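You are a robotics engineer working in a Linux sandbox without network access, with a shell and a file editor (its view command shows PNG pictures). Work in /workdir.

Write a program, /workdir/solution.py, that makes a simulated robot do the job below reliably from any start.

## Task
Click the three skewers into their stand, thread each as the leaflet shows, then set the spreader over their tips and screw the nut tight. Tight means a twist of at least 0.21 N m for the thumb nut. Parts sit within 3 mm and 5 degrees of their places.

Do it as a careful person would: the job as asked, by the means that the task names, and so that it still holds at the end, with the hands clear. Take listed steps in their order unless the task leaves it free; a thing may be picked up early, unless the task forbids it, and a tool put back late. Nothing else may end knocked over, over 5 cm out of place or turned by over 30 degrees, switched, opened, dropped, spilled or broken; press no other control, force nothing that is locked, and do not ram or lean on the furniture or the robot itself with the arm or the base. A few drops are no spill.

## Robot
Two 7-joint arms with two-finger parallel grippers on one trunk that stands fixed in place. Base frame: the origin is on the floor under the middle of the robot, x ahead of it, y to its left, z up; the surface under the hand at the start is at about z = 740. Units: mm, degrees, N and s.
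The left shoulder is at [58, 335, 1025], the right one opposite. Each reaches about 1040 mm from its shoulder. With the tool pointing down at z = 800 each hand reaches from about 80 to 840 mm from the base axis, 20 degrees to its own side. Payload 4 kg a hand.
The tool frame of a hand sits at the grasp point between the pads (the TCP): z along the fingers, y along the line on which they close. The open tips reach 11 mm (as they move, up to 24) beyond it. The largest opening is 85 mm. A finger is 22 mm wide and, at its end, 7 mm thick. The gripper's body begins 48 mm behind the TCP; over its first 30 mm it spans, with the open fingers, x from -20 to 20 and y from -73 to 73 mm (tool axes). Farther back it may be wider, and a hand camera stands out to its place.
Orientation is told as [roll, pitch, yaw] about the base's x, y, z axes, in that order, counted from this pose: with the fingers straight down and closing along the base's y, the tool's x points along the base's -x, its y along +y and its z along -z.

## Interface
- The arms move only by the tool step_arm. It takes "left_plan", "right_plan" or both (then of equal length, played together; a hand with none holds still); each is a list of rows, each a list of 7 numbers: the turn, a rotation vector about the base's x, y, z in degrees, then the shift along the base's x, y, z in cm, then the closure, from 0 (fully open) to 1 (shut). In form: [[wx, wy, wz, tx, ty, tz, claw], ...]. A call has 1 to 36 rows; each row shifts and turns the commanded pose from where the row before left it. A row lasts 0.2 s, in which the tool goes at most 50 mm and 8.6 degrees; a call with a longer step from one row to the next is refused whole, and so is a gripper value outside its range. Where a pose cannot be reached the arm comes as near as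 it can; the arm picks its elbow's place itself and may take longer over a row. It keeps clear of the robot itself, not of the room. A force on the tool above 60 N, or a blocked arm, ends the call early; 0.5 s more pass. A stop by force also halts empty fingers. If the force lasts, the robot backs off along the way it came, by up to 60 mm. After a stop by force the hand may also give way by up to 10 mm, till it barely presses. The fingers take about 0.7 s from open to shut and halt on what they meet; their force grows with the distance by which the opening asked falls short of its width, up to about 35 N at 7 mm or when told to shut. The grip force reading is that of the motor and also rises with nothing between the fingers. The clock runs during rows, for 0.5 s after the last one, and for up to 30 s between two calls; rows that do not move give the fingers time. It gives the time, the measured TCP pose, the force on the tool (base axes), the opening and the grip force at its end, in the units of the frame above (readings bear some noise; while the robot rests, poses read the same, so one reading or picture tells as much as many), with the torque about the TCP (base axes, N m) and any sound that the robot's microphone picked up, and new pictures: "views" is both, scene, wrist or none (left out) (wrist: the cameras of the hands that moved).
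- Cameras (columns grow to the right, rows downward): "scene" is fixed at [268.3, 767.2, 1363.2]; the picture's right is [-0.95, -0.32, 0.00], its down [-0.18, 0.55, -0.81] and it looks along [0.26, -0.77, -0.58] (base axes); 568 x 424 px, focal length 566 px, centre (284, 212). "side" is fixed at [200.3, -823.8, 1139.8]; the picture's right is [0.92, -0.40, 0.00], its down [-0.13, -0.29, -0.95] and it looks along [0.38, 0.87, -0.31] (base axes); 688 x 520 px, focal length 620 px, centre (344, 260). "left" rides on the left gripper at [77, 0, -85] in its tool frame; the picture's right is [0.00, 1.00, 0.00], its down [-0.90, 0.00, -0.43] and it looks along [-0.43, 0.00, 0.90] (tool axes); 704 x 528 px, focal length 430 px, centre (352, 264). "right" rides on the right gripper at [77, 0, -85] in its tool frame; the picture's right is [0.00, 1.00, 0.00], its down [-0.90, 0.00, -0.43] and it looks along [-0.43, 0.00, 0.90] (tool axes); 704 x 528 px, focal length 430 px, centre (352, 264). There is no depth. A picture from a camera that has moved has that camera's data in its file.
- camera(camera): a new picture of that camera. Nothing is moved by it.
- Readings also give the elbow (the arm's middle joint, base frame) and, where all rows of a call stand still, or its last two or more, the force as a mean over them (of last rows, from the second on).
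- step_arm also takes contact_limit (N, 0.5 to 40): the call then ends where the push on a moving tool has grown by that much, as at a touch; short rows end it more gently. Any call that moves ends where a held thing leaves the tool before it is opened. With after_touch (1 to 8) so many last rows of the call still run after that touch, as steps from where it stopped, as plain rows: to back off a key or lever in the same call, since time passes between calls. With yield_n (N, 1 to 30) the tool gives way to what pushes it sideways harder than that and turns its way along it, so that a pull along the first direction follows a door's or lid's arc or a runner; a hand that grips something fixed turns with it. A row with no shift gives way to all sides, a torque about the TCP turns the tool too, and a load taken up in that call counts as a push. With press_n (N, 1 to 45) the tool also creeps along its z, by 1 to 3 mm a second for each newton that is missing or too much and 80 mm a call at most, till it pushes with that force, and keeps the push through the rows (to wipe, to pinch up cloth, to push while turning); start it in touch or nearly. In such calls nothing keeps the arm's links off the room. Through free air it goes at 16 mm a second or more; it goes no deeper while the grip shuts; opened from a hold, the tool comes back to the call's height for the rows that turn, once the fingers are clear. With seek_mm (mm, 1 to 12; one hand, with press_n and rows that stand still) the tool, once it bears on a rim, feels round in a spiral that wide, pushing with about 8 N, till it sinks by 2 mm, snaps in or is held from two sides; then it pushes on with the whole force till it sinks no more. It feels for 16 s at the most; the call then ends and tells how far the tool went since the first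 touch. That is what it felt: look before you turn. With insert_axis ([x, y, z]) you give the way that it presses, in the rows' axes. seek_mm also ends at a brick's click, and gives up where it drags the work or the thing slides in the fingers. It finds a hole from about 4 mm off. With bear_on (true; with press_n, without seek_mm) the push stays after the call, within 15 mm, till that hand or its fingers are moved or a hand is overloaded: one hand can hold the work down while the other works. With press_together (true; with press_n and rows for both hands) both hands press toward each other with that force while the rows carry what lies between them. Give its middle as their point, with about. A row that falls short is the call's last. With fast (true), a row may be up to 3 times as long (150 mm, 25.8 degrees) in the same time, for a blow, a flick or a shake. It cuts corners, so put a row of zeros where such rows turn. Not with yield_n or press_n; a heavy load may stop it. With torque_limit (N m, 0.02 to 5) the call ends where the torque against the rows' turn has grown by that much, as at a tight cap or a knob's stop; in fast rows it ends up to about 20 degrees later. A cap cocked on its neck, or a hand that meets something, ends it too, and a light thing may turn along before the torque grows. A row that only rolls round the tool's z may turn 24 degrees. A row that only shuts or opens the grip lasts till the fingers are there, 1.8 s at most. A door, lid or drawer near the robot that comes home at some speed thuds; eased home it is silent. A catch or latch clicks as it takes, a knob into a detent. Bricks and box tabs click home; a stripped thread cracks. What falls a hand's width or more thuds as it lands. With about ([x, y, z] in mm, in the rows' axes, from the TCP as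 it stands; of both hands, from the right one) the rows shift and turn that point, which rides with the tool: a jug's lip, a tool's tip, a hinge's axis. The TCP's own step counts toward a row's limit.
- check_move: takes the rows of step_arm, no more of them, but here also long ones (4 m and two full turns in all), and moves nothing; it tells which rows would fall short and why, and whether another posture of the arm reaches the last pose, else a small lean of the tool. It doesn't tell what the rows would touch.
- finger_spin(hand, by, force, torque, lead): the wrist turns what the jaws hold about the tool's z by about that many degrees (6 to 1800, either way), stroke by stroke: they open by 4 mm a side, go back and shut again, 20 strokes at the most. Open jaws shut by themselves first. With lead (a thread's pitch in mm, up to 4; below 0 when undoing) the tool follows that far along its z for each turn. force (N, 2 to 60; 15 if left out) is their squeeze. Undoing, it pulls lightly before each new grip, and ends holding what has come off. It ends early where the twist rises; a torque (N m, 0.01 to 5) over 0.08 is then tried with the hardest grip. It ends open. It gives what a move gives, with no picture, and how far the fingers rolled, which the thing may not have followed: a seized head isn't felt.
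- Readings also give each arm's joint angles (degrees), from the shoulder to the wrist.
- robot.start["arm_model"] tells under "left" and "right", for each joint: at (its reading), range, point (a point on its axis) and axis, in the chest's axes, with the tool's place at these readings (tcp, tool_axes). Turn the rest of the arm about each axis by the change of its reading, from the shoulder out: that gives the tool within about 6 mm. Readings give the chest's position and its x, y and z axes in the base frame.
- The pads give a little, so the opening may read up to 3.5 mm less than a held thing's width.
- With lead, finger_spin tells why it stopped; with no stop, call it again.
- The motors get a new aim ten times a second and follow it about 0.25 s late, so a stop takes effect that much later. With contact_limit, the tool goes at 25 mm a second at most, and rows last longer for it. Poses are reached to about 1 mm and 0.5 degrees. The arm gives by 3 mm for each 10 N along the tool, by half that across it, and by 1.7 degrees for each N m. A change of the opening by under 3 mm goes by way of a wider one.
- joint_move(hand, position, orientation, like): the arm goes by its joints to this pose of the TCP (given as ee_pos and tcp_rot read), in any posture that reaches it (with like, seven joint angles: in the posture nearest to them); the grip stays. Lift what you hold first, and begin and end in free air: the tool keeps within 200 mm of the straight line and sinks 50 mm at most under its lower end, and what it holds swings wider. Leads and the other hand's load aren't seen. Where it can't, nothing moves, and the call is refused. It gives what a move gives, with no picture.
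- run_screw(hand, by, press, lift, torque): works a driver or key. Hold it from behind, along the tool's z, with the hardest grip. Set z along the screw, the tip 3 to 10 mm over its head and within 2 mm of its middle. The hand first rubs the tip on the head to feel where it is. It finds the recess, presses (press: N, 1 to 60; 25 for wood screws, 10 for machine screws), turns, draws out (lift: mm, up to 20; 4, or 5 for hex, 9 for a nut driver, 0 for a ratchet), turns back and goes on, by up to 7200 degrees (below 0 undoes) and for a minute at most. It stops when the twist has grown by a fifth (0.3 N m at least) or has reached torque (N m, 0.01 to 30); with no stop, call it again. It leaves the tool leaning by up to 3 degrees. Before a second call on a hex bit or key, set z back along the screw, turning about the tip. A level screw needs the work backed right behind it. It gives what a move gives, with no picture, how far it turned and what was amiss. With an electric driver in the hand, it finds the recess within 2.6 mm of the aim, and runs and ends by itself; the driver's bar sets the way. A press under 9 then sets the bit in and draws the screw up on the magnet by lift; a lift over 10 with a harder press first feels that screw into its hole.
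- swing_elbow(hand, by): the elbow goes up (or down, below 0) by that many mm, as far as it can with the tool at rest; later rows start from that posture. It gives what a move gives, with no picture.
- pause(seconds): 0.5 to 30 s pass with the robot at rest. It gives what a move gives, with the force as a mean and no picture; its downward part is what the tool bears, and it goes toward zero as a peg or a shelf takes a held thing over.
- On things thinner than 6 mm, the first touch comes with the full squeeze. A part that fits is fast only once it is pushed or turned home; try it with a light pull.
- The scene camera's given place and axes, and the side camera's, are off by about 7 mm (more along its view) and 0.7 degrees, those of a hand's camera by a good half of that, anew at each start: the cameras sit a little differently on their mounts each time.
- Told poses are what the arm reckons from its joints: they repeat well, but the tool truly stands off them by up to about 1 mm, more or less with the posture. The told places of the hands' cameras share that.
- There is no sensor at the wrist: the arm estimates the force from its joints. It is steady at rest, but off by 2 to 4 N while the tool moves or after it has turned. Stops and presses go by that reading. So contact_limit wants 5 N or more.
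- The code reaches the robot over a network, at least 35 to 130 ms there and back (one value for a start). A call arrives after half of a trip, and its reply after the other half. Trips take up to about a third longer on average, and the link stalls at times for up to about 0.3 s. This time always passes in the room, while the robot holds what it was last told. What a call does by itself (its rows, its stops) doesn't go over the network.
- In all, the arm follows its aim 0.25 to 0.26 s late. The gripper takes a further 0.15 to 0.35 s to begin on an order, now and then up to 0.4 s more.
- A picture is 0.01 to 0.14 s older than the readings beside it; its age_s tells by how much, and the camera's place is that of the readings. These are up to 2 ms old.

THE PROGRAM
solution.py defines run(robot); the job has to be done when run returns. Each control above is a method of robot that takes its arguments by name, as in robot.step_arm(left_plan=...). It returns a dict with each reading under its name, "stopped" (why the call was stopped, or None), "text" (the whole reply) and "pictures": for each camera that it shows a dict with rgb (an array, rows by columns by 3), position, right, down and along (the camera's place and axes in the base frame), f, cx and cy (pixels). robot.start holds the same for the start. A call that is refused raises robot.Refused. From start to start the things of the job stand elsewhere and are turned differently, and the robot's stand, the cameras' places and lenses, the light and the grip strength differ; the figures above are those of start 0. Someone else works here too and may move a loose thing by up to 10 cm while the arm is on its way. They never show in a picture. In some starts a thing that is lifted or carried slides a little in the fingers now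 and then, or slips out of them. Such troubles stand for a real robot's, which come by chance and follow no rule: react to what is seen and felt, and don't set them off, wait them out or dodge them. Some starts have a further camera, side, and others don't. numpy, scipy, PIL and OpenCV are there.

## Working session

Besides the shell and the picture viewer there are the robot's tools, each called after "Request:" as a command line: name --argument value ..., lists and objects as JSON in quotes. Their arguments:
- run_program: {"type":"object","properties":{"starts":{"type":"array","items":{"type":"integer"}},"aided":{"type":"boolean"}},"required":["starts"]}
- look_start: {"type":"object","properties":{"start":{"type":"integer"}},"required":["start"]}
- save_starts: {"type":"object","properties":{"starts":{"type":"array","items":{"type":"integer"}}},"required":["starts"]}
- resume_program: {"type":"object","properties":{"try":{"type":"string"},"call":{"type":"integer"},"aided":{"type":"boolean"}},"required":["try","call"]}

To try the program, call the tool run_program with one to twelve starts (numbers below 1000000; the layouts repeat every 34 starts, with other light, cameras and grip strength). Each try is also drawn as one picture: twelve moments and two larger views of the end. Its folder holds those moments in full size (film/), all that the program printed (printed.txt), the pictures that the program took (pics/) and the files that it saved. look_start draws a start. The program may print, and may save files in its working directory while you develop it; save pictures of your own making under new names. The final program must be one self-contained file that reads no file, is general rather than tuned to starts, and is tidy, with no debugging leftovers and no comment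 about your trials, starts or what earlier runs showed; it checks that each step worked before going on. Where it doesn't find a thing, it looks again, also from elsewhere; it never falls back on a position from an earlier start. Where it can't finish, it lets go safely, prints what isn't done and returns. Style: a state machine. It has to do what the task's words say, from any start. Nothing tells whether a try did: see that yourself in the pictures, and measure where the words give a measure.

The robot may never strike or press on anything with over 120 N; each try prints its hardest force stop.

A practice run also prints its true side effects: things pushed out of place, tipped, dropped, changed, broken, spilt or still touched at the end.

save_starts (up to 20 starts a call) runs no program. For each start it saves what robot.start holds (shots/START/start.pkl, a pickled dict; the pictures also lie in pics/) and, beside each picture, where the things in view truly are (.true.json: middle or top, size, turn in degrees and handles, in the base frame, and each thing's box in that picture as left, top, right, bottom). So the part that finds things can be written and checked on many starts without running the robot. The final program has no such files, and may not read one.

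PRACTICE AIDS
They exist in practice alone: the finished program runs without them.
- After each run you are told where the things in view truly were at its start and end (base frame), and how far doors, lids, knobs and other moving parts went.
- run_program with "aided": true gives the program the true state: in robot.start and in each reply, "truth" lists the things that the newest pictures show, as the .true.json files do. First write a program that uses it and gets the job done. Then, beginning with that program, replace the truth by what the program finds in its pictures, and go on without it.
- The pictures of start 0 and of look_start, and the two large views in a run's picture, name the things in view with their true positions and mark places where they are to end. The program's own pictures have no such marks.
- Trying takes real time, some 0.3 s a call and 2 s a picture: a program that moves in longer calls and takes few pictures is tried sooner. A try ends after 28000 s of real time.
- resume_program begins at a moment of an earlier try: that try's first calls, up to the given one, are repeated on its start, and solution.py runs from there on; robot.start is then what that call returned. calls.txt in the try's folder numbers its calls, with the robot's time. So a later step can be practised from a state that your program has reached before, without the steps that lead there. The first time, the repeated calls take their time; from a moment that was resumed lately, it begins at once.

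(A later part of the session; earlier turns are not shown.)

```bash
cd /workdir; cat src/p2.py; cat dev/devtail.py
```

```text
# ---------------------------------------------------------------- the hand's shape

def fingertip(opening):
    """How far the finger ends lie beyond the TCP; they swing forward as they close."""
    return np.sqrt(57.5 ** 2 - (opening / 2 - 5.6) ** 2) - 33.0


def finger_boxes(opening):
    """Both fingers and their links as boxes (x range, y range, z range) in the tool frame."""
    y, z = opening / 2, fingertip(opening)
    one = [(11, y, y + 7.5, z - 37.5, z - 3), (8, y, y + 7.5, z - 3, z), (8, y + 7, y + 14, z - 40, z - 8),
           (20, y + 1, y + 16, -62, z - 38), (14, y + 14, y + 33, -62, z - 43)]
    return [((-x, x), (s * y0, s * y1), (z0, z1)) for x, y0, y1, z0, z1 in one for s in (1, -1)]


# ---------------------------------------------------------------- pictures

WOOD = np.exp([0.18, 0.0, -0.26])    # the colour to which each camera's table wood is balanced
WOOD_HUE = (WOOD[0] - 1) / (1 - WOOD[2])
LIGHT, RED, YELLOW = range(3)


@dataclass
class Camera:
    mount: Frame
    gain: np.ndarray = field(default_factory=lambda: np.ones(3))


class View:
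    """A hand camera's picture as three layers: light, red (zero on wood and greys) and yellow."""

    def __init__(self, picture, camera, tool, opening):
        self.rgb = np.asarray(picture["rgb"])
        self.f, self.centre = picture["f"], np.array([picture["cx"], picture["cy"]]) - 0.5
        self.camera, self.tool, self.opening = camera, tool, opening
        self.develop()

    def develop(self):
        self.frame = self.tool @ self.camera.mount
        self.eye = self.frame.p
        r, g, b = (self.rgb * self.camera.gain).astype(np.float32).transpose(2, 0, 1)
        red = r - g - WOOD_HUE * (g - b)
        red = np.where(self.rgb[..., 0] > 247, np.maximum(red, 0), red)
        red[self.rgb[..., 1] > 247] = 0
        self.layers = cv2.GaussianBlur(np.dstack([(r + g + b) / 3, red, g - b]).astype(np.float32), (0, 0), 0.7)
        self.free = np.pad(np.ones_like(self.rgb[3:-3, 3:-3, 0], np.uint8), 3)
        self.hide(*(self.tool(list(itertools.product(*box))) for box in finger_boxes(self.opening)))

    def hide(self, *bodies):
        """Leaves out of account what these convex bodies cover."""
        for vertices in bodies:
            hull = cv2.convexHull(np.int32(self.project(vertices).clip(-5000, 5000)))
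            cv2.polylines(cv2.fillConvexPoly(self.free, hull, 0), [hull], True, 0, 6)
        return self

    def depth(self, points):
        return (np.asarray(points) - self.eye) @ self.frame.axis

    def project(self, points):
        local = (np.asarray(points) - self.eye) @ self.frame.R
        return self.centre + self.f * local[..., :2] / np.maximum(local[..., 2:], 1.0)

    def sample(self, pixels, image=None):
        pixels = np.float32(np.clip(pixels, -9, 9999))
        return cv2.remap(self.layers if image is None else image, pixels[..., 0], pixels[..., 1],
                         cv2.INTER_LINEAR, borderMode=cv2.BORDER_REPLICATE)

    def shows(self, points):
        """Which points fall inside the picture and are not hidden."""
        u, v = np.moveaxis(np.rint(self.project(points)).astype(int), -1, 0)
        return self.free[v.clip(0, self.free.shape[0] - 1), u.clip(0, self.free.shape[1] - 1)] > 0

    def colours(self, points):
        """Light, and red and yellow as shares of it, at a grid of points."""
        values = self.sample(self.project(points))
        values[..., 1:] /= values[..., :1] + 20
        return values


# ---------------------------------------------------------------- fitting outlines to pictures

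# How the layers change on crossing an edge inward, scaled so that a clear edge scores 1 or more.
CUES = {"dark": (-36, 0, 0), "bright": (36, 0, 0), "red": (0, 75, 0), "green": (0, -45, 0),
        "yellow": (-15, 0, 70), "any": (28, 30, 40)}


@dataclass
class Fit:
    pose: Frame
    support: float = 0.0    # the share of the visible outline that lies on an edge
    exposure: float = 0.0    # the share of the outline that is visible

    @property
    def merit(self):
        """The support, with hidden stretches counting neither for nor against."""
        return 0.4 + (self.support - 0.4) * self.exposure


def edge_score(change, cue):
    change = change * np.float32(CUES[cue])
    return np.linalg.norm(change, axis=2) if cue == "any" else change.sum(2)


def trace(view, points, tangents, cue, reach):
    """Looks across an outline, reach mm to both sides, for the picture's edge.

    Seen from the camera, an outline runs anticlockwise round its inside. Gives the outward
    normals, the edge's offsets along them, its strengths and the size of a pixel.
    """
    normals = unit(np.cross(points - view.eye, tangents))
    pixels = view.project(points)
    along = unit(view.project(points + 0.1 * tangents) - pixels)
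    across = np.stack([-along[:, 1], along[:, 0]], 1)
    size = 0.1 / np.maximum(((view.project(points + 0.1 * normals) - pixels) * across).sum(1), 1e-3)
    width = np.maximum(reach / size, 1.5)[:, None]
    half = int(2 * min(width.max(), 60)) + 3
    steps = np.arange(-half, half + 1) / 2
    profile = view.sample(pixels[:, None] + steps[:, None] * across[:, None])
    profile /= profile[..., :1].mean(1, keepdims=True) + 30
    score, steps = edge_score(profile[:, :-2] - profile[:, 2:], cue), steps[1:-1]
    peak = (score[:, 1:-1] >= score[:, :-2]) & (score[:, 1:-1] > score[:, 2:]) & (abs(steps[1:-1]) <= width)
    rated = peak * np.sqrt(score[:, 1:-1].clip(0)) * np.exp(-(steps[1:-1] / width) ** 2)
    rows, best = np.arange(len(points)), rated.argmax(1)
    before, top, after = score[rows, best], score[rows, best + 1], score[rows, best + 2]
    offset = steps[best + 1] + 0.25 * (after - before) / np.maximum(2 * top - before - after, 1e-6)
    found = rated[rows, best] > 0
    return normals, np.where(found, offset * size, 0), np.where(found, top, 0), size


def fit(views, outline, start, freedom, reaches=(5, 4, 2.5, 1.5, 1, 0.6), axes=np.eye(3)):
    """The pose near start at which the outline lies best on the edges of all views.

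    outline(eye) lists (points, tangents, cue) in the part's frame. freedom is the expected
    error of start: three shifts and three turns, along the given axes.
    """
    scaled = np.kron(np.eye(2), axes) / freedom
    pose, stiffness = start, scaled @ scaled.T
    for reach in reaches:
        found, count = [], 0
        for index, view in enumerate(views):
            for points, tangents, cue in outline(pose.inverse()(view.eye)):
                points, tangents = pose(points), tangents @ pose.R.T
                seen, count = view.shows(points), count + len(points)
                if seen.any():
                    normals, *edge = trace(view, points[seen], tangents[seen], cue, reach)
                    levers = np.radians(np.cross(points[seen] - pose.p, normals))
                    found.append(np.column_stack([normals, levers, *edge, np.full(len(normals), index)]))
        if not found:
            return Fit(pose)
        table = np.vstack(found)
        slopes, (offset, strength, size, source) = table[:, :6], table[:, 6:].T
        gone, step = np.r_[pose.p - start.p, rotvec_of(pose.R @ start.R.T)], np.zeros(6)
        for tolerance in (1.0, 0.5, 0.3, 0.3):
            miss = (offset - slopes @ step) / np.maximum(tolerance * reach, 0.6 * size)
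            weight = strength.clip(0, 1) ** 2 / (1 + miss ** 2) ** 2 / (size ** 2 + 0.05)
            normal = slopes.T @ (slopes * weight[:, None]) + stiffness
            step = np.linalg.solve(normal, slopes.T @ (weight * offset) - stiffness @ gone)
        pose = Frame(turn(step[3:]) @ pose.R, pose.p + step[:3])
    on_edge = (2 * strength - 1).clip(0, 1) * np.exp(-((offset - slopes @ step) / (0.5 + size)) ** 2)
    supports = [on_edge[source == i].sum() / max((source == i).sum(), 12) for i in range(len(views))]
    return Fit(pose, np.mean(supports), len(table) / count)


def best_fit(views, outline, starts, freedom, reach=5.0, axes=np.eye(3)):
    """Tries several starts roughly and refines the most promising ones."""
    rough = [fit(views, outline, s, freedom, (reach, 0.6 * reach, 1.5), axes) for s in starts]
    rough.sort(key=lambda f: -f.merit)
    fine = [fit(views, outline, f.pose, freedom, (2, 1.2, 0.7), axes) for f in rough[:2]]
    return max(fine, key=lambda f: f.merit)


def likeliest(view, outline, poses, reach, count):
    """Those of many poses whose outlines, shifted level by up to reach mm, meet the most edges."""
    span, fits = np.arange(-reach, reach + 1, 1.8), []
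    shifts = np.array(list(itertools.product(span, span, [0])))
    for pose in poses:
        offsets, scores = (view.project(pose.p + shifts) - view.project(pose.p))[:, None], []
        for points, tangents, cue in outline(pose.inverse()(view.eye)):
            points = pose(points[::2])
            outward = 1.4 * unit(np.cross(points - view.eye, tangents[::2] @ pose.R.T))
            inner, outer = (view.sample(view.project(points + way * outward) + offsets) for way in (-1, 1))
            score = edge_score((inner - outer) / (inner + outer + 60)[..., :1] / 3, cue).clip(0, 1)
            scores.append(np.where(view.sample(view.project(points) + offsets, view.free), score, 0.4))
        support = np.hstack(scores).mean(1)
        fits.append(Fit(pose + shifts[support.argmax()], support.max()))
    return [f.pose for f in sorted(fits, key=lambda f: -f.support)[:count]]


def line(a, b, count):
    points = np.linspace(a, b, count)
    return points, np.tile(unit(points[-1] - points[0]), (count, 1))


def loop(points):
    return points, unit(np.roll(points, -1, 0) - np.roll(points, 1, 0))


def circle(centre, radius, count=24):
    return loop(np.asarray(centre) + radius * toward(np.arange(count) * 360 / count))


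def join(curves, cue):
    return np.vstack([c[0] for c in curves]), np.vstack([c[1] for c in curves]), cue


def silhouette(vertices, eye, count=64):
    """The outline of a convex body as seen from eye."""
    axes = swing(UP, unit(eye - vertices.mean(0)))
    local = (vertices - eye) @ axes
    flat = 1000 * local[:, :2] / -local[:, 2:]
    order = cv2.convexHull(np.float32(flat), returnPoints=False)[:, 0]
    order = np.append(order, order[0])
    way = np.r_[0, np.cumsum(np.linalg.norm(np.diff(flat[order], axis=0), axis=1))]
    stations = np.arange(count) * way[-1] / count
    return loop(np.column_stack([np.interp(stations, way, c) for c in vertices[order].T]))


# ---------------------------------------------------------------- calibration

def pad_outline(opening):
    """The edges of the two finger pads that a hand's own camera sees, in the tool frame."""
    y, z = opening / 2, fingertip(opening)
    dark = [((-11, y, z - 35), (-11, y, z - 7)), ((-5, y, z), (5, y, z)),
            ((9.5, y + 1.5, z - 1.7), (9.5, y + 5.5, z - 1.7))]
    bright = [((11, y + 1.4, z - 36), (11, y + 1.4, z - 6)), ((11, y + 6.5, z - 16), (11, y + 6.5, z - 36)),
              ((11, y + 6, z - 37.5), (11, y + 2, z - 37.5))]
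    mirror = np.array([1, -1, 1])
    edges = [join([line(*ends, 14) for a, b in lines for ends in ((b, a), (mirror * a, mirror * b))], cue)
             for lines, cue in ((dark, "dark"), (bright, "bright"))]
    return lambda eye: edges


def calibrate(camera, views):
    """Balances a camera's colours on the table and finds its true mount from the open fingers."""
    pixels = np.vstack([cv2.blur(v.rgb, (3, 3))[::4, ::4].reshape(-1, 3) for v in views]).astype(float)
    pixels = pixels[(pixels[:, 1] > 80) & (pixels.max(1) < 245) & (pixels[:, 0] > 1.12 * pixels[:, 2])]
    camera.gain = WOOD / np.median(pixels / pixels[:, 1:2], 0)
    from_tool = [copy.copy(v) for v in views]
    for view in from_tool:
        view.tool = upright(np.zeros(3))
        view.develop()
        view.free[3:-3, 3:-3] = 1
    outline = pad_outline(views[0].opening)
    starts = [upright(camera.mount.R @ shift) for shift in itertools.product((-7, 0, 7), repeat=3)]
    rough = max((fit(from_tool, outline, s, [9, 9, 9, 0.05, 0.05, 0.05], (7, 5, 3, 2, 1, 0.5)) for s in starts),
                key=lambda f: f.support)
    best = fit(from_tool, outline, rough.pose, [9, 9, 9, 2, 2, 2], (0.8, 0.5, 0.3, 0.3))
    if best.support < 0.7:
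        return False
    camera.mount = best.pose.inverse() @ camera.mount
    for view in views:
        view.develop()
    return True


# ======== development logging
import pickle, time, traceback
np.set_printoptions(precision=1, suppress=True, linewidth=200)
def _dev():
    global run, fit, best_fit
    LOG = open('log.txt', 'w'); REC = []; SNAP = {}
    def log(*a): print(*a, file=LOG, flush=True)
    def fr(f): return f'{f.p} yaw {f.yaw:.1f} lean {f.lean:.1f}' + f' to {azimuth(f.axis):.0f}' * int(f.lean > 5) if f else None
    class Proxy:
        def __init__(s, r): s.r = r; s.start = r.start; s.Refused = r.Refused; s.keep('start', {}, r.start)
        def keep(s, name, k, rep):
            c = dict(rep); c['pictures'] = {n: {a: b for a, b in p.items() if a != 'rgb'} for n, p in (rep.get('pictures') or {}).items()}
            REC.append((name, k, c))
        def __getattr__(s, name):
            def call(**k):
                try: rep = getattr(s.r, name)(**k)
                except s.r.Refused as e: log('   REFUSED', e); raise
                s.keep(name, k, rep)
                h = k.get('hand') or ('left' if 'left_plan' in k else 'right'); rows = k.get(h + '_plan', [])
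                ex = {a: str(b)[:60] for a, b in rep.items() if b and not a.startswith(('left_', 'right_', 'chest', 'stopped in')) and 'joints allow' not in a and a not in ('time', 'text', 'pictures', 'truth')}
                if h + '_ee_pos' in rep:
                    log(f'   #{len(REC)-1} {rep["time"]} {h[0]} n{len(rows)}', *[f'{a}={b}' for a, b in k.items() if 'plan' not in a and a != 'hand'], rep[h + '_ee_pos'], 'F', rep[h + '_contact_force'], 'op', rep[h + '_opening'], 'j', np.int32(rep[h + '_joint angles']), ex or '')
                return rep
            return call
    depth = [0]; last = []
    def spy(f):
        def g(*a, **k):
            depth[0] += 1
            try: r = f(*a, **k)
            finally: depth[0] -= 1
            if not depth[0]: last.append(r); del last[:-6]
            return r
        return g
    fit, best_fit = spy(fit), spy(best_fit)
    def tell(owner, name, before):
        f = owner[name] if isinstance(owner, dict) else getattr(owner, name)
        def g(*a, **k):
            last.clear(); b = before(*a); r = f(*a, **k)
            log(f'  {name}: from {b} ->', fr(r) if isinstance(r, Frame) else r, '| fits', *[f'({fr(x.pose)} s{x.support:.2f})' for x in last]); return r
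        owner.__setitem__(name, g) if isinstance(owner, dict) else setattr(owner, name, g)
    G = globals()
    def truth(p):
        T = next((r['truth'] for _, _, r in REC[::-1] if r.get('truth')), [])
        return ' TRUE ' + ' '.join(f"{t['name'][:14]}{t['centre']}y{t.get('yaw')}t{t.get('tilt')}" for t in T if np.linalg.norm(np.array(t['centre']) - p) < 22) if T else ''
    tell(G, 'measure', lambda v, t, ter: f'{t.kind.name} {fr(t.pose)} s{t.merit:.2f}' + truth(t.pose.p))
    tell(G, 'measure_held', lambda v, t: f'{t.kind.name} {fr(t.pose)}' + truth(t.pose.p))
    tell(G, 'measure_skewer', lambda v, s, p, *a: fr(p) + truth(p.p))
    tell(G, 'measure_fallen', lambda v, t, ter: f'{fr(t)}')
    tell(G, 'end_match', lambda v, p: p(64.5 * UP))
    tell(G, 'find_seated', lambda v, s, st: fr(s.stand @ st.seat) + truth(s.stand(st.seat.p)))
    tell(Scene, 'track_stand', lambda s, v: fr(s.stand) + truth(s.stand.p + UP * 77))
    def state(name):
        f = getattr(Job, name)
        def g(self):
            sc = self.scene; n = len(sc.done) if sc else 0
            log(f'== {name} [{n} {STEPS[n].kind.name if n < len(STEPS) else ""}] cpu {time.process_time():.0f}')
            if name in ('approach', 'take'):
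                p = self.grasp; log(f'  grasp {p.side} cost {p.cost:.2f} {fr(p.tool)} open {p.opening} thing {fr(p.thing.pose)} hold z {p.hold and round(p.hold.p[2], 1)} {"MAKESHIFT w%s" % p.width if p.makeshift else ""} {"" if p.shove is None else p.shove}')
            if name in ('align', 'thread', 'click_in', 'set_spreader', 'start_nut'): log(f'  placing cost {self.placing.cost:.2f} {fr(self.placing.tool)}')
            if sc:
                T = lambda x: x and (x.R, x.p)
                SNAP[len(REC) - 1, name] = dict(n=n if n < 3 else n + 20 - len(STEPS), short=len(STEPS) < 20, stand=T(sc.stand), side=self.arm.side, load=self.arm.load and self.arm.load.name, hold=T(self.arm.hold),
                    loose=[(t.kind.name, T(t.pose), t.merit) for t in sc.loose], block=sc.block and T(sc.block.pose), holes=list(sc.full_holes),
                    cams={s: (T(a.camera.mount), a.camera.gain) for s, a in self.arms.items()})
            if REC[-1][2].get('time', 0) > CAP and name not in ('give_up', 'set_down', 'finish'): print('DEV CAP'); return self.give_up
            try: r = f(self)
            except Setback as e: log('!! SETBACK', e); raise
            if name in ('survey', 'search') and self.scene:
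                log('  stand', fr(self.scene.stand), *[f'{t.kind.name}{np.int32(t.pose.p)}{t.merit:.2f}' for t in self.scene.things()], 'LEADS', *map(fr, self.leads))
            return r
        g.__name__ = name; setattr(Job, name, g)
    carry0, done0 = Job.carry, Job.step_done
    def carry(self):
        arm = self.arm; rng = np.random.default_rng(int(1000 * abs(arm.camera.mount.p.sum())) + len(REC)); name = arm.load.name
        name = len(self.scene.done); left = DROP.get(name, 0)
        if left > 0:
            DROP[name] = left - 1
            if rng.random() < left:
                goal = arm.aloft(Frame(arm.aim.R, self.seat.p))
                steps = arm.steps_to([arm.raised(arm.aim), goal], 38)[:29] + [np.zeros(6)] * 7; k = rng.integers(0, len(steps) - 7); log('  INJECTED DROP', k, len(steps) - 7)
                rows = [[*map(float, s), .3 if k <= i < k + 3 else 1.] for i, s in enumerate(steps)]
                arm.note(self.robot.step_arm(**{arm.side + '_plan': rows})); arm.aim = arm.tool; arm.rest(5)
        n = len(self.scene.done)
        if rng.random() < SPECIAL.get(n, 0):
            SPECIAL[n] -= 1
            if arm.load in LAYERS or rng.random() < .3:
                q = self.scene.stand.p + toward(rng.uniform(0, 360)) * rng.uniform(15, 65); log('  INJECTED DROP in dish', q)
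                arm.travel(arm.aloft(Frame(attitude(-25 * SIDES[arm.side], 10), q)))
            else:
                log('  INJECTED DROP tumbling'); arm.travel(Frame(attitude(-70 * SIDES[arm.side], 112), [440, -40 * SIDES[arm.side], 960]))
            arm.note(self.robot.step_arm(**{arm.side + '_plan': [[0.] * 6 + [.3]] * 4 + [[0.] * 6 + [1.]] * 7})); arm.rest(3)
        return carry0(self)
    def step_done(self, pose):
        r = done0(self, pose)
        return self.finish if len(self.scene.done) >= STOP else r
    Job.carry, Job.step_done = carry, step_done
    names = list(vars(Job)); [state(n) for n in names[names.index('survey'):] if not n.startswith('_')]
    inner = run
    def run(robot):
        key = int(sum(t['centre'][0] for t in robot.start.get('truth', []) if 'sausage' in t['name'])); log('key', key)
        exec(MODES.get(key, MODES.get(0, '')), G)
        try: inner(Proxy(robot))
        except Exception: log(traceback.format_exc()); print(traceback.format_exc()[-600:])
        finally: pickle.dump((REC, SNAP), open('rec.pkl', 'wb'))
_dev()
```

```bash
cd /workdir; sed -n 1,330p src/p3.py
```

```text
# ---------------------------------------------------------------- the parts

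AROUND = np.arange(0.0, 360.0, 10.0)
SOCKETS = 52 * toward(np.array([0.0, 120.0, 240.0]))    # in the frame of the stand, and of the spreader
SOCKET_TOP, SOCKET_FLOOR, SHOULDER, STUD_TOP = 28.0, 7.5, 128.0, 155.0
SKEWER_LENGTH, SKEWER_POINT = 129.0, 13.0
SKEWER_TIP = SOCKET_FLOOR + SKEWER_LENGTH
SKEWER_ENDS = np.array([-UP, UP]) * SKEWER_LENGTH / 2
BLOCK_HOLES = np.array([[-42.0, 0, 14], [0, 0, 14], [42, 0, 14]])
BLOCK_DEPTH = 24.0


def body(section, profile):
    """Vertices of a solid: the section's radii, drawn in by each (inset, height) of the profile."""
    radii = np.broadcast_to(section, AROUND.shape)
    return np.vstack([(radii - inset)[:, None] * toward(AROUND) + UP * z for inset, z in profile])


def rounded(height, radius):
    return [(radius * (1 - np.cos(a)), side * (height / 2 - radius + radius * np.sin(a)))
            for a in np.radians([0, 20, 40, 65, 90]) for side in (1, -1)]


def squircle(half):
    return half / (abs(toward(AROUND)) ** 4.8).sum(1) ** (1 / 4.8)


def facing(curve, eye):
    """A level loop drawn on a part's top, moved to its underside when the eye is there."""
    points, tangents = curve
    return (points, tangents) if eye[2] > 0 else (points * [1, 1, -1], -tangents)


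def solid_outline(vertices, cue, mouth_height):
    """The silhouette of a convex part with two like faces, and the mouth of its hole."""
    mouth = loop(circle(UP * mouth_height, 3.85, 16)[0][::-1])

    def outline(eye):
        rim = silhouette(vertices * [1, 1, np.copysign(1, eye[2])], eye)
        return [join([rim] + [facing(mouth, eye)] * int(abs(unit(eye)[2]) > 0.4), cue)]
    return outline


def flanks(foot, radius, low, high, eye, count):
    """Both edges of an upright round rod between two heights."""
    side = radius * unit(np.cross(UP, eye - foot))
    return [line(foot + side + low * UP, foot + side + high * UP, count),
            line(foot - side + high * UP, foot - side + low * UP, count)]


def shaft_outline(low, high):
    """The stretch of a skewer between two heights over its middle."""
    return lambda eye: [join(flanks(np.zeros(3), 2.5, low, high, eye, 36), "any")]


def shrimp_outline(eye):
    """The shrimp is a flattened tube, curled round its hole and tapering from head to tail."""
    rays = unit(eye / SHRIMP_SQUASH - SHRIMP_SPINE)
    out = SHRIMP_GIRTH * unit(np.cross(np.gradient(SHRIMP_SPINE, axis=0), rays))
    onward, arc = np.cross(rays, out), np.radians([[25], [50], [75]])
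    head, tail = (SHRIMP_SPINE[i] + out[i] * np.cos(arc) + stretch * onward[i] * np.sin(arc)
                  for i, stretch in ((0, -0.9), (-1, 1.0)))
    back = np.vstack([head[::-1], SHRIMP_SPINE + out, tail]) * SHRIMP_SQUASH
    belly = (SHRIMP_SPINE - out)[-6:3:-2] * SHRIMP_SQUASH
    return [(curve, unit(np.gradient(curve, axis=0)), cue) for curve, cue in ((back, "red"), (belly, "any"))]


def nut_outline(eye):
    rings = ((8, 13.7), (8, 4.2)) if eye[2] > 0 else ((-2.8, 14.5), (-8, 9), (-8, 4.2))
    collar = flanks(np.zeros(3), 9, -7.7, -5.5, eye, 8) if abs(unit(eye)[2]) < 0.35 else []
    return [(*silhouette(KNURL, eye, 40), "yellow"), join([circle(UP * z, r, 28) for z, r in rings] + collar, "any")]


def block_outline(eye):
    return [(*silhouette(BLOCK_BODY, eye, 40), "any"), (*silhouette(BLOCK_BODY[1::2], eye, 40), "any"),
            join([circle(hole, 3.2, 10) for hole in BLOCK_HOLES], "dark")]


def spreader_outline(eye):
    hub, level = (UP * 7.5, UP * -3.7) if eye[2] > 0 else (UP * -7.5, UP * -7.3)
    curves = [circle(hub, 11.0), circle(hub, 4.15, 12)]
    for ring, out in zip(SOCKETS, unit(SOCKETS)):
        side = 4.3 * np.cross(UP, out)
        rim = circle(ring + level, 8.5)
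        clear = (rim[0] - ring) @ out > -6
        curves += [(rim[0][clear], rim[1][clear]), circle(ring + level, 3.3, 10),
                   line(18 * out - side + level, 42 * out - side + level, 8),
                   line(42 * out + side + level, 18 * out + side + level, 8)]
    return [join(curves, "any")]


def stand_outline(done, dressed=False):
    """The stand after these steps: dish, post, bare sockets and skewers; if dressed, the topmost parts too."""
    tops = {step.socket: step for step in done if step.kind is not SKEWER}
    bare = [join([circle(SOCKETS[i] + UP * SOCKET_TOP, 9.3)], "bright") for i in range(3) if i not in tops]

    def outline(eye):
        rods = flanks(np.zeros(3), 6.5, 30, SHOULDER - 3, eye, 12)
        for i in (step.socket for step in done if step.kind is SKEWER):
            covered = tops[i].seat.p[2] + tops[i].kind.height / 2 if i in tops else SOCKET_TOP
            rods += flanks(SOCKETS[i], 2.5, covered + 2, SKEWER_TIP - SKEWER_POINT, eye, 10)
        parts = [(top.seat(points), tangents @ top.seat.R.T, cue) for top in tops.values() if dressed
                 for points, tangents, cue in top.kind.outline(top.seat.inverse()(eye))]
        return [(*silhouette(DISH, eye, 140), "dark"), join(rods, "dark")] + bare + parts
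    return outline


@dataclass(eq=False)
class Kind:
    """A kind of loose part, described about its middle with its hole along z."""
    name: str
    width: float    # between the pads
    height: float
    period: float    # the turn about z after which it looks the same; 0 for a round part
    shape: np.ndarray
    outline: object
    colour: object = None    # tells from (light, red, yellow) where the part may be
    mark: tuple = (11, 26)    # radius of its coloured patch, and of a ring that is clear of that colour
    mark_at: tuple = (0, 0, 0)
    bites: tuple = ()    # how far the pads may reach below its middle, best first


DISH = np.vstack([circle(UP * z, 85, 120)[0] for z in (0.5, 14)])
STAND_PARTS = [body(6.5, [(0, 6), (0, SHOULDER)]), body(4, [(0, SHOULDER), (0, STUD_TOP)])] + [
    body(9.5, [(0, 6), (0, SOCKET_TOP)]) + socket for socket in SOCKETS]
BLOCK_BODY = np.array(list(itertools.product((-62, 62), (-24, 24), (-14, 14))), float)
SAUSAGE_BODY = body(16.1, rounded(21, 2.7))
PEPPER_BODY = body(squircle(15.7), rounded(10, 1.8))
ONION_SKIN = body(squircle(14.3), [(0, 5)])
TOMATO_BODY = body(14.4, [(4.2 * (z / 12) ** 2 + 0.4 * (z / 12) ** 4, z) for z in range(-12, 13, 2)])
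SHRIMP_GIRTH, SHRIMP_CURL = (np.interp(np.linspace(0, 5, 36), range(6), knots)[:, None] for knots in (
    (8.5, 8.5, 8.2, 7.7, 6.5, 3.8), (12.6, 13.2, 12.3, 11.8, 10.8, 10.5)))
SHRIMP_SQUASH = np.array([1, 1, 0.765])
SHRIMP_SPINE = SHRIMP_CURL * toward(np.linspace(-4, 295.5, 36)) + UP * (SHRIMP_GIRTH - 8.25)
SHRIMP_BODY = body(np.interp(AROUND, (0, 56, 176, 236, 300, 320, 345), (21, 21.7, 19.5, 17.3, 14, 15, 21)), rounded(13, 5))
KNURL = body(14.4, [(0, 6.5), (0, -2.8)])
SPREADER_BODY = np.vstack([np.r_[body(12, [(0, 7.5)]), body(8.5, [(0, -7.5)]) + ring] for ring in SOCKETS])
SPREADER_ARMS = [np.array(list(itertools.product(range(18, 37, 3), (-4.3, 4.3), (-7.5, -3.5)))) @ turn(UP * a) for a in (0, 120, 240)]

SAUSAGE = Kind("sausage", 33.5, 21, 0, SAUSAGE_BODY, solid_outline(SAUSAGE_BODY, "red", 9.4),
               lambda l, r, y: (r > 0.07) & (r < 0.5) & (y < 0.14) & (y > -0.02), mark_at=(0, 0, 10), bites=(8.5, 6, 3.5))
PEPPER = Kind("pepper", 32, 10, 90, PEPPER_BODY, solid_outline(PEPPER_BODY, "green", 3.8),
              lambda l, r, y: (r < -0.05) & (r < -y), bites=(4.6, 3.2, 1.8, 0))
SHRIMP = Kind("shrimp", 40, 13, 360, SHRIMP_BODY, shrimp_outline,
              lambda l, r, y: (r > 0.15) & (r < 0.85) & (y > 0.2), (4.5, 24), (2.5, -8.5, 0), bites=(7.1, 5.7, 4.4, 3))
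ONION = Kind("onion", 30, 13, 90, body(squircle(15), rounded(13, 2)), solid_outline(ONION_SKIN, "red", 5),
             lambda l, r, y: (r > 0.1) & (y < -0.03), mark_at=(0, 0, 5), bites=(5.6, 4, 2.5, 1))
TOMATO = Kind("tomato", 28.4, 24, 0, TOMATO_BODY, solid_outline(TOMATO_BODY, "red", 12.1),
              lambda l, r, y: (r > 0.75) & (y > 0.1), bites=(9, 7, 5))
NUT = Kind("nut", 28.9, 16, 0, body(14.3, [(0, 8), (0, -8)]), nut_outline,
           lambda l, r, y: (y > 0.4) & (r > -0.9 * y) & (r < 0.15), mark_at=(0, 0, 4), bites=(3.5, 1.5))
SPREADER = Kind("spreader", 24, 15, 120, SPREADER_BODY, spreader_outline,
                lambda l, r, y: (abs(r) < 0.08) & (y < 0.12), (10, 28), (0, 0, 7), bites=(2, 0.5))
BLOCK = Kind("block", 44, 28, 180, BLOCK_BODY, block_outline,
             lambda l, r, y: (r > 0.03) & (r < 0.25) & (y > 0.2), (45, 85))
SKEWER = Kind("skewer", 4.8, SKEWER_LENGTH, 0, body(2.5, [(0, z) for z in np.linspace(-64.5, 64.5, 9)]),
              shaft_outline(-44, 46))
LAYERS = (SAUSAGE, PEPPER, SHRIMP, ONION, TOMATO)    # the leaflet's order, from the bottom up


@dataclass(eq=False)
class Thing:
    kind: Kind
    pose: Frame
    merit: float = 1.0

    @property
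    def vertices(self):
        return self.pose(self.kind.shape)

    @property
    def convex_parts(self):
        return np.split(self.vertices, 3 if self.kind is SPREADER else 1)

    @property
    def rise(self):
        """How far the top lies over the middle."""
        return self.vertices[:, 2].max() - self.pose.p[2]

    def overlaps(self, other):
        return apart(self.pose.p, other.pose.p) < 20


@dataclass(eq=False)
class Step:
    kind: Kind
    seat: Frame    # where the part is to end, in the frame of the stand
    socket: int = None

    def is_met_by(self, pose):
        askew = wrap(pose.yaw - self.seat.yaw, self.kind.period) if self.kind is SPREADER else 0
        return abs(pose.p[2] - self.seat.p[2]) < 4 and abs(askew) < 4.5


def list_steps():
    steps = [Step(SKEWER, upright(SOCKETS[i] + UP * (SKEWER_TIP - SKEWER_LENGTH / 2)), i) for i in range(3)]
    level = SOCKET_TOP
    for kind in LAYERS:
        steps += [Step(kind, upright(SOCKETS[i] + UP * (level + kind.height / 2), 120 * i - 90), i) for i in range(3)]
        level += kind.height
    return steps + [Step(SPREADER, upright(UP * (SHOULDER + SPREADER.height / 2))),
                    Step(NUT, upright(UP * (SHOULDER + SPREADER.height + NUT.height / 2)))]


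STEPS = list_steps()


# ---------------------------------------------------------------- finding things on the table

CELL = 1.5
CORNER = np.array([180.0, -620.0])
GRID = np.dstack([*np.meshgrid(np.arange(CORNER[0], 1040, CELL), np.arange(CORNER[1], 620, CELL), indexing="ij")])
GRID = np.dstack([GRID, np.full(GRID.shape[:2], TABLE)])
BOARD, DISH_FLOOR = 6.0, 8.0


def cells(points):
    index = np.rint((np.asarray(points)[..., :2] - CORNER) / CELL).astype(int)
    return index[..., 0].clip(0, GRID.shape[0] - 1), index[..., 1].clip(0, GRID.shape[1] - 1)


def disc(radius, hollow=0.0):
    span = np.arange(-int(radius / CELL), int(radius / CELL) + 1) * CELL
    distance = np.hypot(*np.meshgrid(span, span))
    return np.uint8((distance <= radius) & (distance >= hollow))


def bar(angle, radius, hollow=0.0):
    """The cells of a disc that lie on the line through its middle at this azimuth."""
    cover = disc(radius, hollow)
    offsets = np.indices(cover.shape).transpose(1, 2, 0) - len(cover) // 2
    return cover * (abs(offsets @ toward(angle + 90)[:2]) <= 0.5)


def share(mask, kernel):
    return cv2.filter2D(np.float32(mask), -1, np.float32(kernel / kernel.sum()))


def regions(mask, opening, least_area):
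    """Contours of the mask's large patches, once everything thinner than the opening is gone."""
    mask = cv2.morphologyEx(np.uint8(mask), cv2.MORPH_OPEN, disc(opening / 2))
    contours = cv2.findContours(mask, cv2.RETR_EXTERNAL, cv2.CHAIN_APPROX_NONE)[0]
    return [c for c in contours if cv2.contourArea(c) * CELL ** 2 > least_area]


def filled(polygon):
    return cv2.fillPoly(np.zeros(GRID.shape[:2], np.uint8), [np.int32(np.rint(polygon))], 1) > 0


def mosaic(views):
    """The table from above as (light, red, yellow), and where it was seen."""
    total, weights = 0, 1e-30
    for view in views:
        ground = GRID + UP * BOARD
        burnt = view.sample(view.project(ground), view.rgb).max(2) > 247
        nearness = np.exp(-np.linalg.norm(GRID[..., :2] - view.eye[:2], axis=2) / 40)
        weight = (view.shows(ground) * nearness * np.where(burnt, 0.003, 1))[..., None]
        total, weights = total + view.colours(ground) * weight, weights + weight
    return cv2.GaussianBlur(total / weights, (0, 0), 0.7).transpose(2, 0, 1), weights[..., 0] > 1e-20


def find_boards(views, red, yellow):
    """Corners of the cutting boards, whose wood is yellower than the table's."""
    corners = np.array([[150, 57, 0], [-150, 57, 0], [-150, -57, 0], [150, -57, 0]], float)
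    edges = [join([line(a, b, 30) for a, b in zip(corners, np.roll(corners, -1, 0))], "yellow")]
    wood = (yellow > 0.15) & (yellow < 0.37) & (abs(red + 0.04) < 0.07)
    evidence = np.float32(wood * ((yellow - np.median(yellow[wood]) - 0.03) / 0.02).clip(-1, 1))[::2, ::2]
    span = np.arange(-60, 61) * 2 * CELL
    offsets = np.dstack([*np.meshgrid(span, span, indexing="ij"), np.zeros((121, 121))])
    scores = []
    for yaw in range(0, 180, 3):
        beyond = (abs(offsets @ turn(UP * yaw)) - corners[0])[..., :2].max(2)
        scores.append(share(evidence, beyond < 0) - 0.5 * share(evidence, (beyond > 0) & (beyond < 12)))
    scores, boards = np.array(scores), []
    while scores.max() > 0.4 and len(boards) < 2:
        k, i, j = np.unravel_index(scores.argmax(), scores.shape)
        start = upright(GRID[2 * i, 2 * j] + UP * BOARD, 3 * k)
        boards.append(fit(views, lambda eye: edges, start, [4, 4, 0.01, 0.01, 0.01, 2]).pose(corners))
        scores[:, (abs(start.inverse()(GRID[::2, ::2])) - 1.8 * corners[0])[..., :2].max(2) < 0] = 0
    return boards


def within(point, radius):
    return np.linalg.norm(GRID[..., :2] - point[:2], axis=2) < radius


def fit_stand(view, done, pose):
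    """The best fit of the stand about a pose and at any turn, or None."""
    for radius, fan in ((14, 20), (0, 120), (5, 10)):
        starts = [upright(pose.p + radius * (k / 18) ** 0.5 * toward(137.5 * k), pose.yaw + wrap(k * 7 / 18 * fan, fan))
                  for k in range(18)]
        found = best_fit([view], stand_outline(done, dressed=True), starts, [4, 4, 0.3, 0.02, 0.02, 3], 4)
        pose = upright(at_height(found.pose.p, TABLE), found.pose.yaw)
    return found if found.support > 0.48 and view.shows(pose(DISH)).mean() > 0.35 else None


def find_stand(views, done):
    """The fit of the stand, found by way of its dark dish; None if the views do not show it."""
    (light, red, yellow), seen = mosaic(views)
    dark = seen & (light < 0.62 * np.percentile(light[seen], 60)) & (abs(yellow) < 0.1) & (abs(red) < 0.15)
    wood = seen & (yellow > 0.13) & (abs(red) < 0.1)
    roundness = share(dark, disc(82)) - share(wood, disc(82)) - share(dark, disc(105, 90))
    dish = GRID[np.unravel_index(roundness.argmax(), seen.shape)]
    return fit_stand(min(views, key=lambda v: apart(v.eye, dish) - 500 * v.shows(DISH + dish).mean()), done, upright(dish))


class Terrain:
    """Heights over the table of what is not handled: boards, tray, cloth, leaflets and the like."""

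    def __init__(self, views, dish):
        (_, red, yellow), seen = mosaic(views)
        self.boards, self.clutter = np.zeros((2, *seen.shape), np.float32)
        self.foreign = ~seen
        for corners in find_boards(views, red, yellow):
            self.boards[filled((corners[:, 1::-1] - CORNER[::-1]) / CELL)] = BOARD
        elsewhere = seen & ~within(dish, 95)
        for contour in regions(elsewhere & (red > 0.35), 8, 4000):
            self.foreign |= filled(contour)
            self.clutter[filled(contour)] = 30
        for contour in regions(elsewhere & (yellow < 0.125) & (abs(red) < 0.06), 8, 4500):
            patch = filled(cv2.convexHull(contour))
            inside = ndimage.distance_transform_edt(patch) * CELL
            behind = GRID[..., 0] - GRID[..., 0][patch].min()
            stands_up = GRID[..., 0][patch].min() > dish[0] + 100
            self.clutter[patch] = (8 + 1.8 * behind if stands_up else np.where(inside > 12, 32, 8))[patch]
            self.foreign |= patch
        self.place_dish(dish)
```

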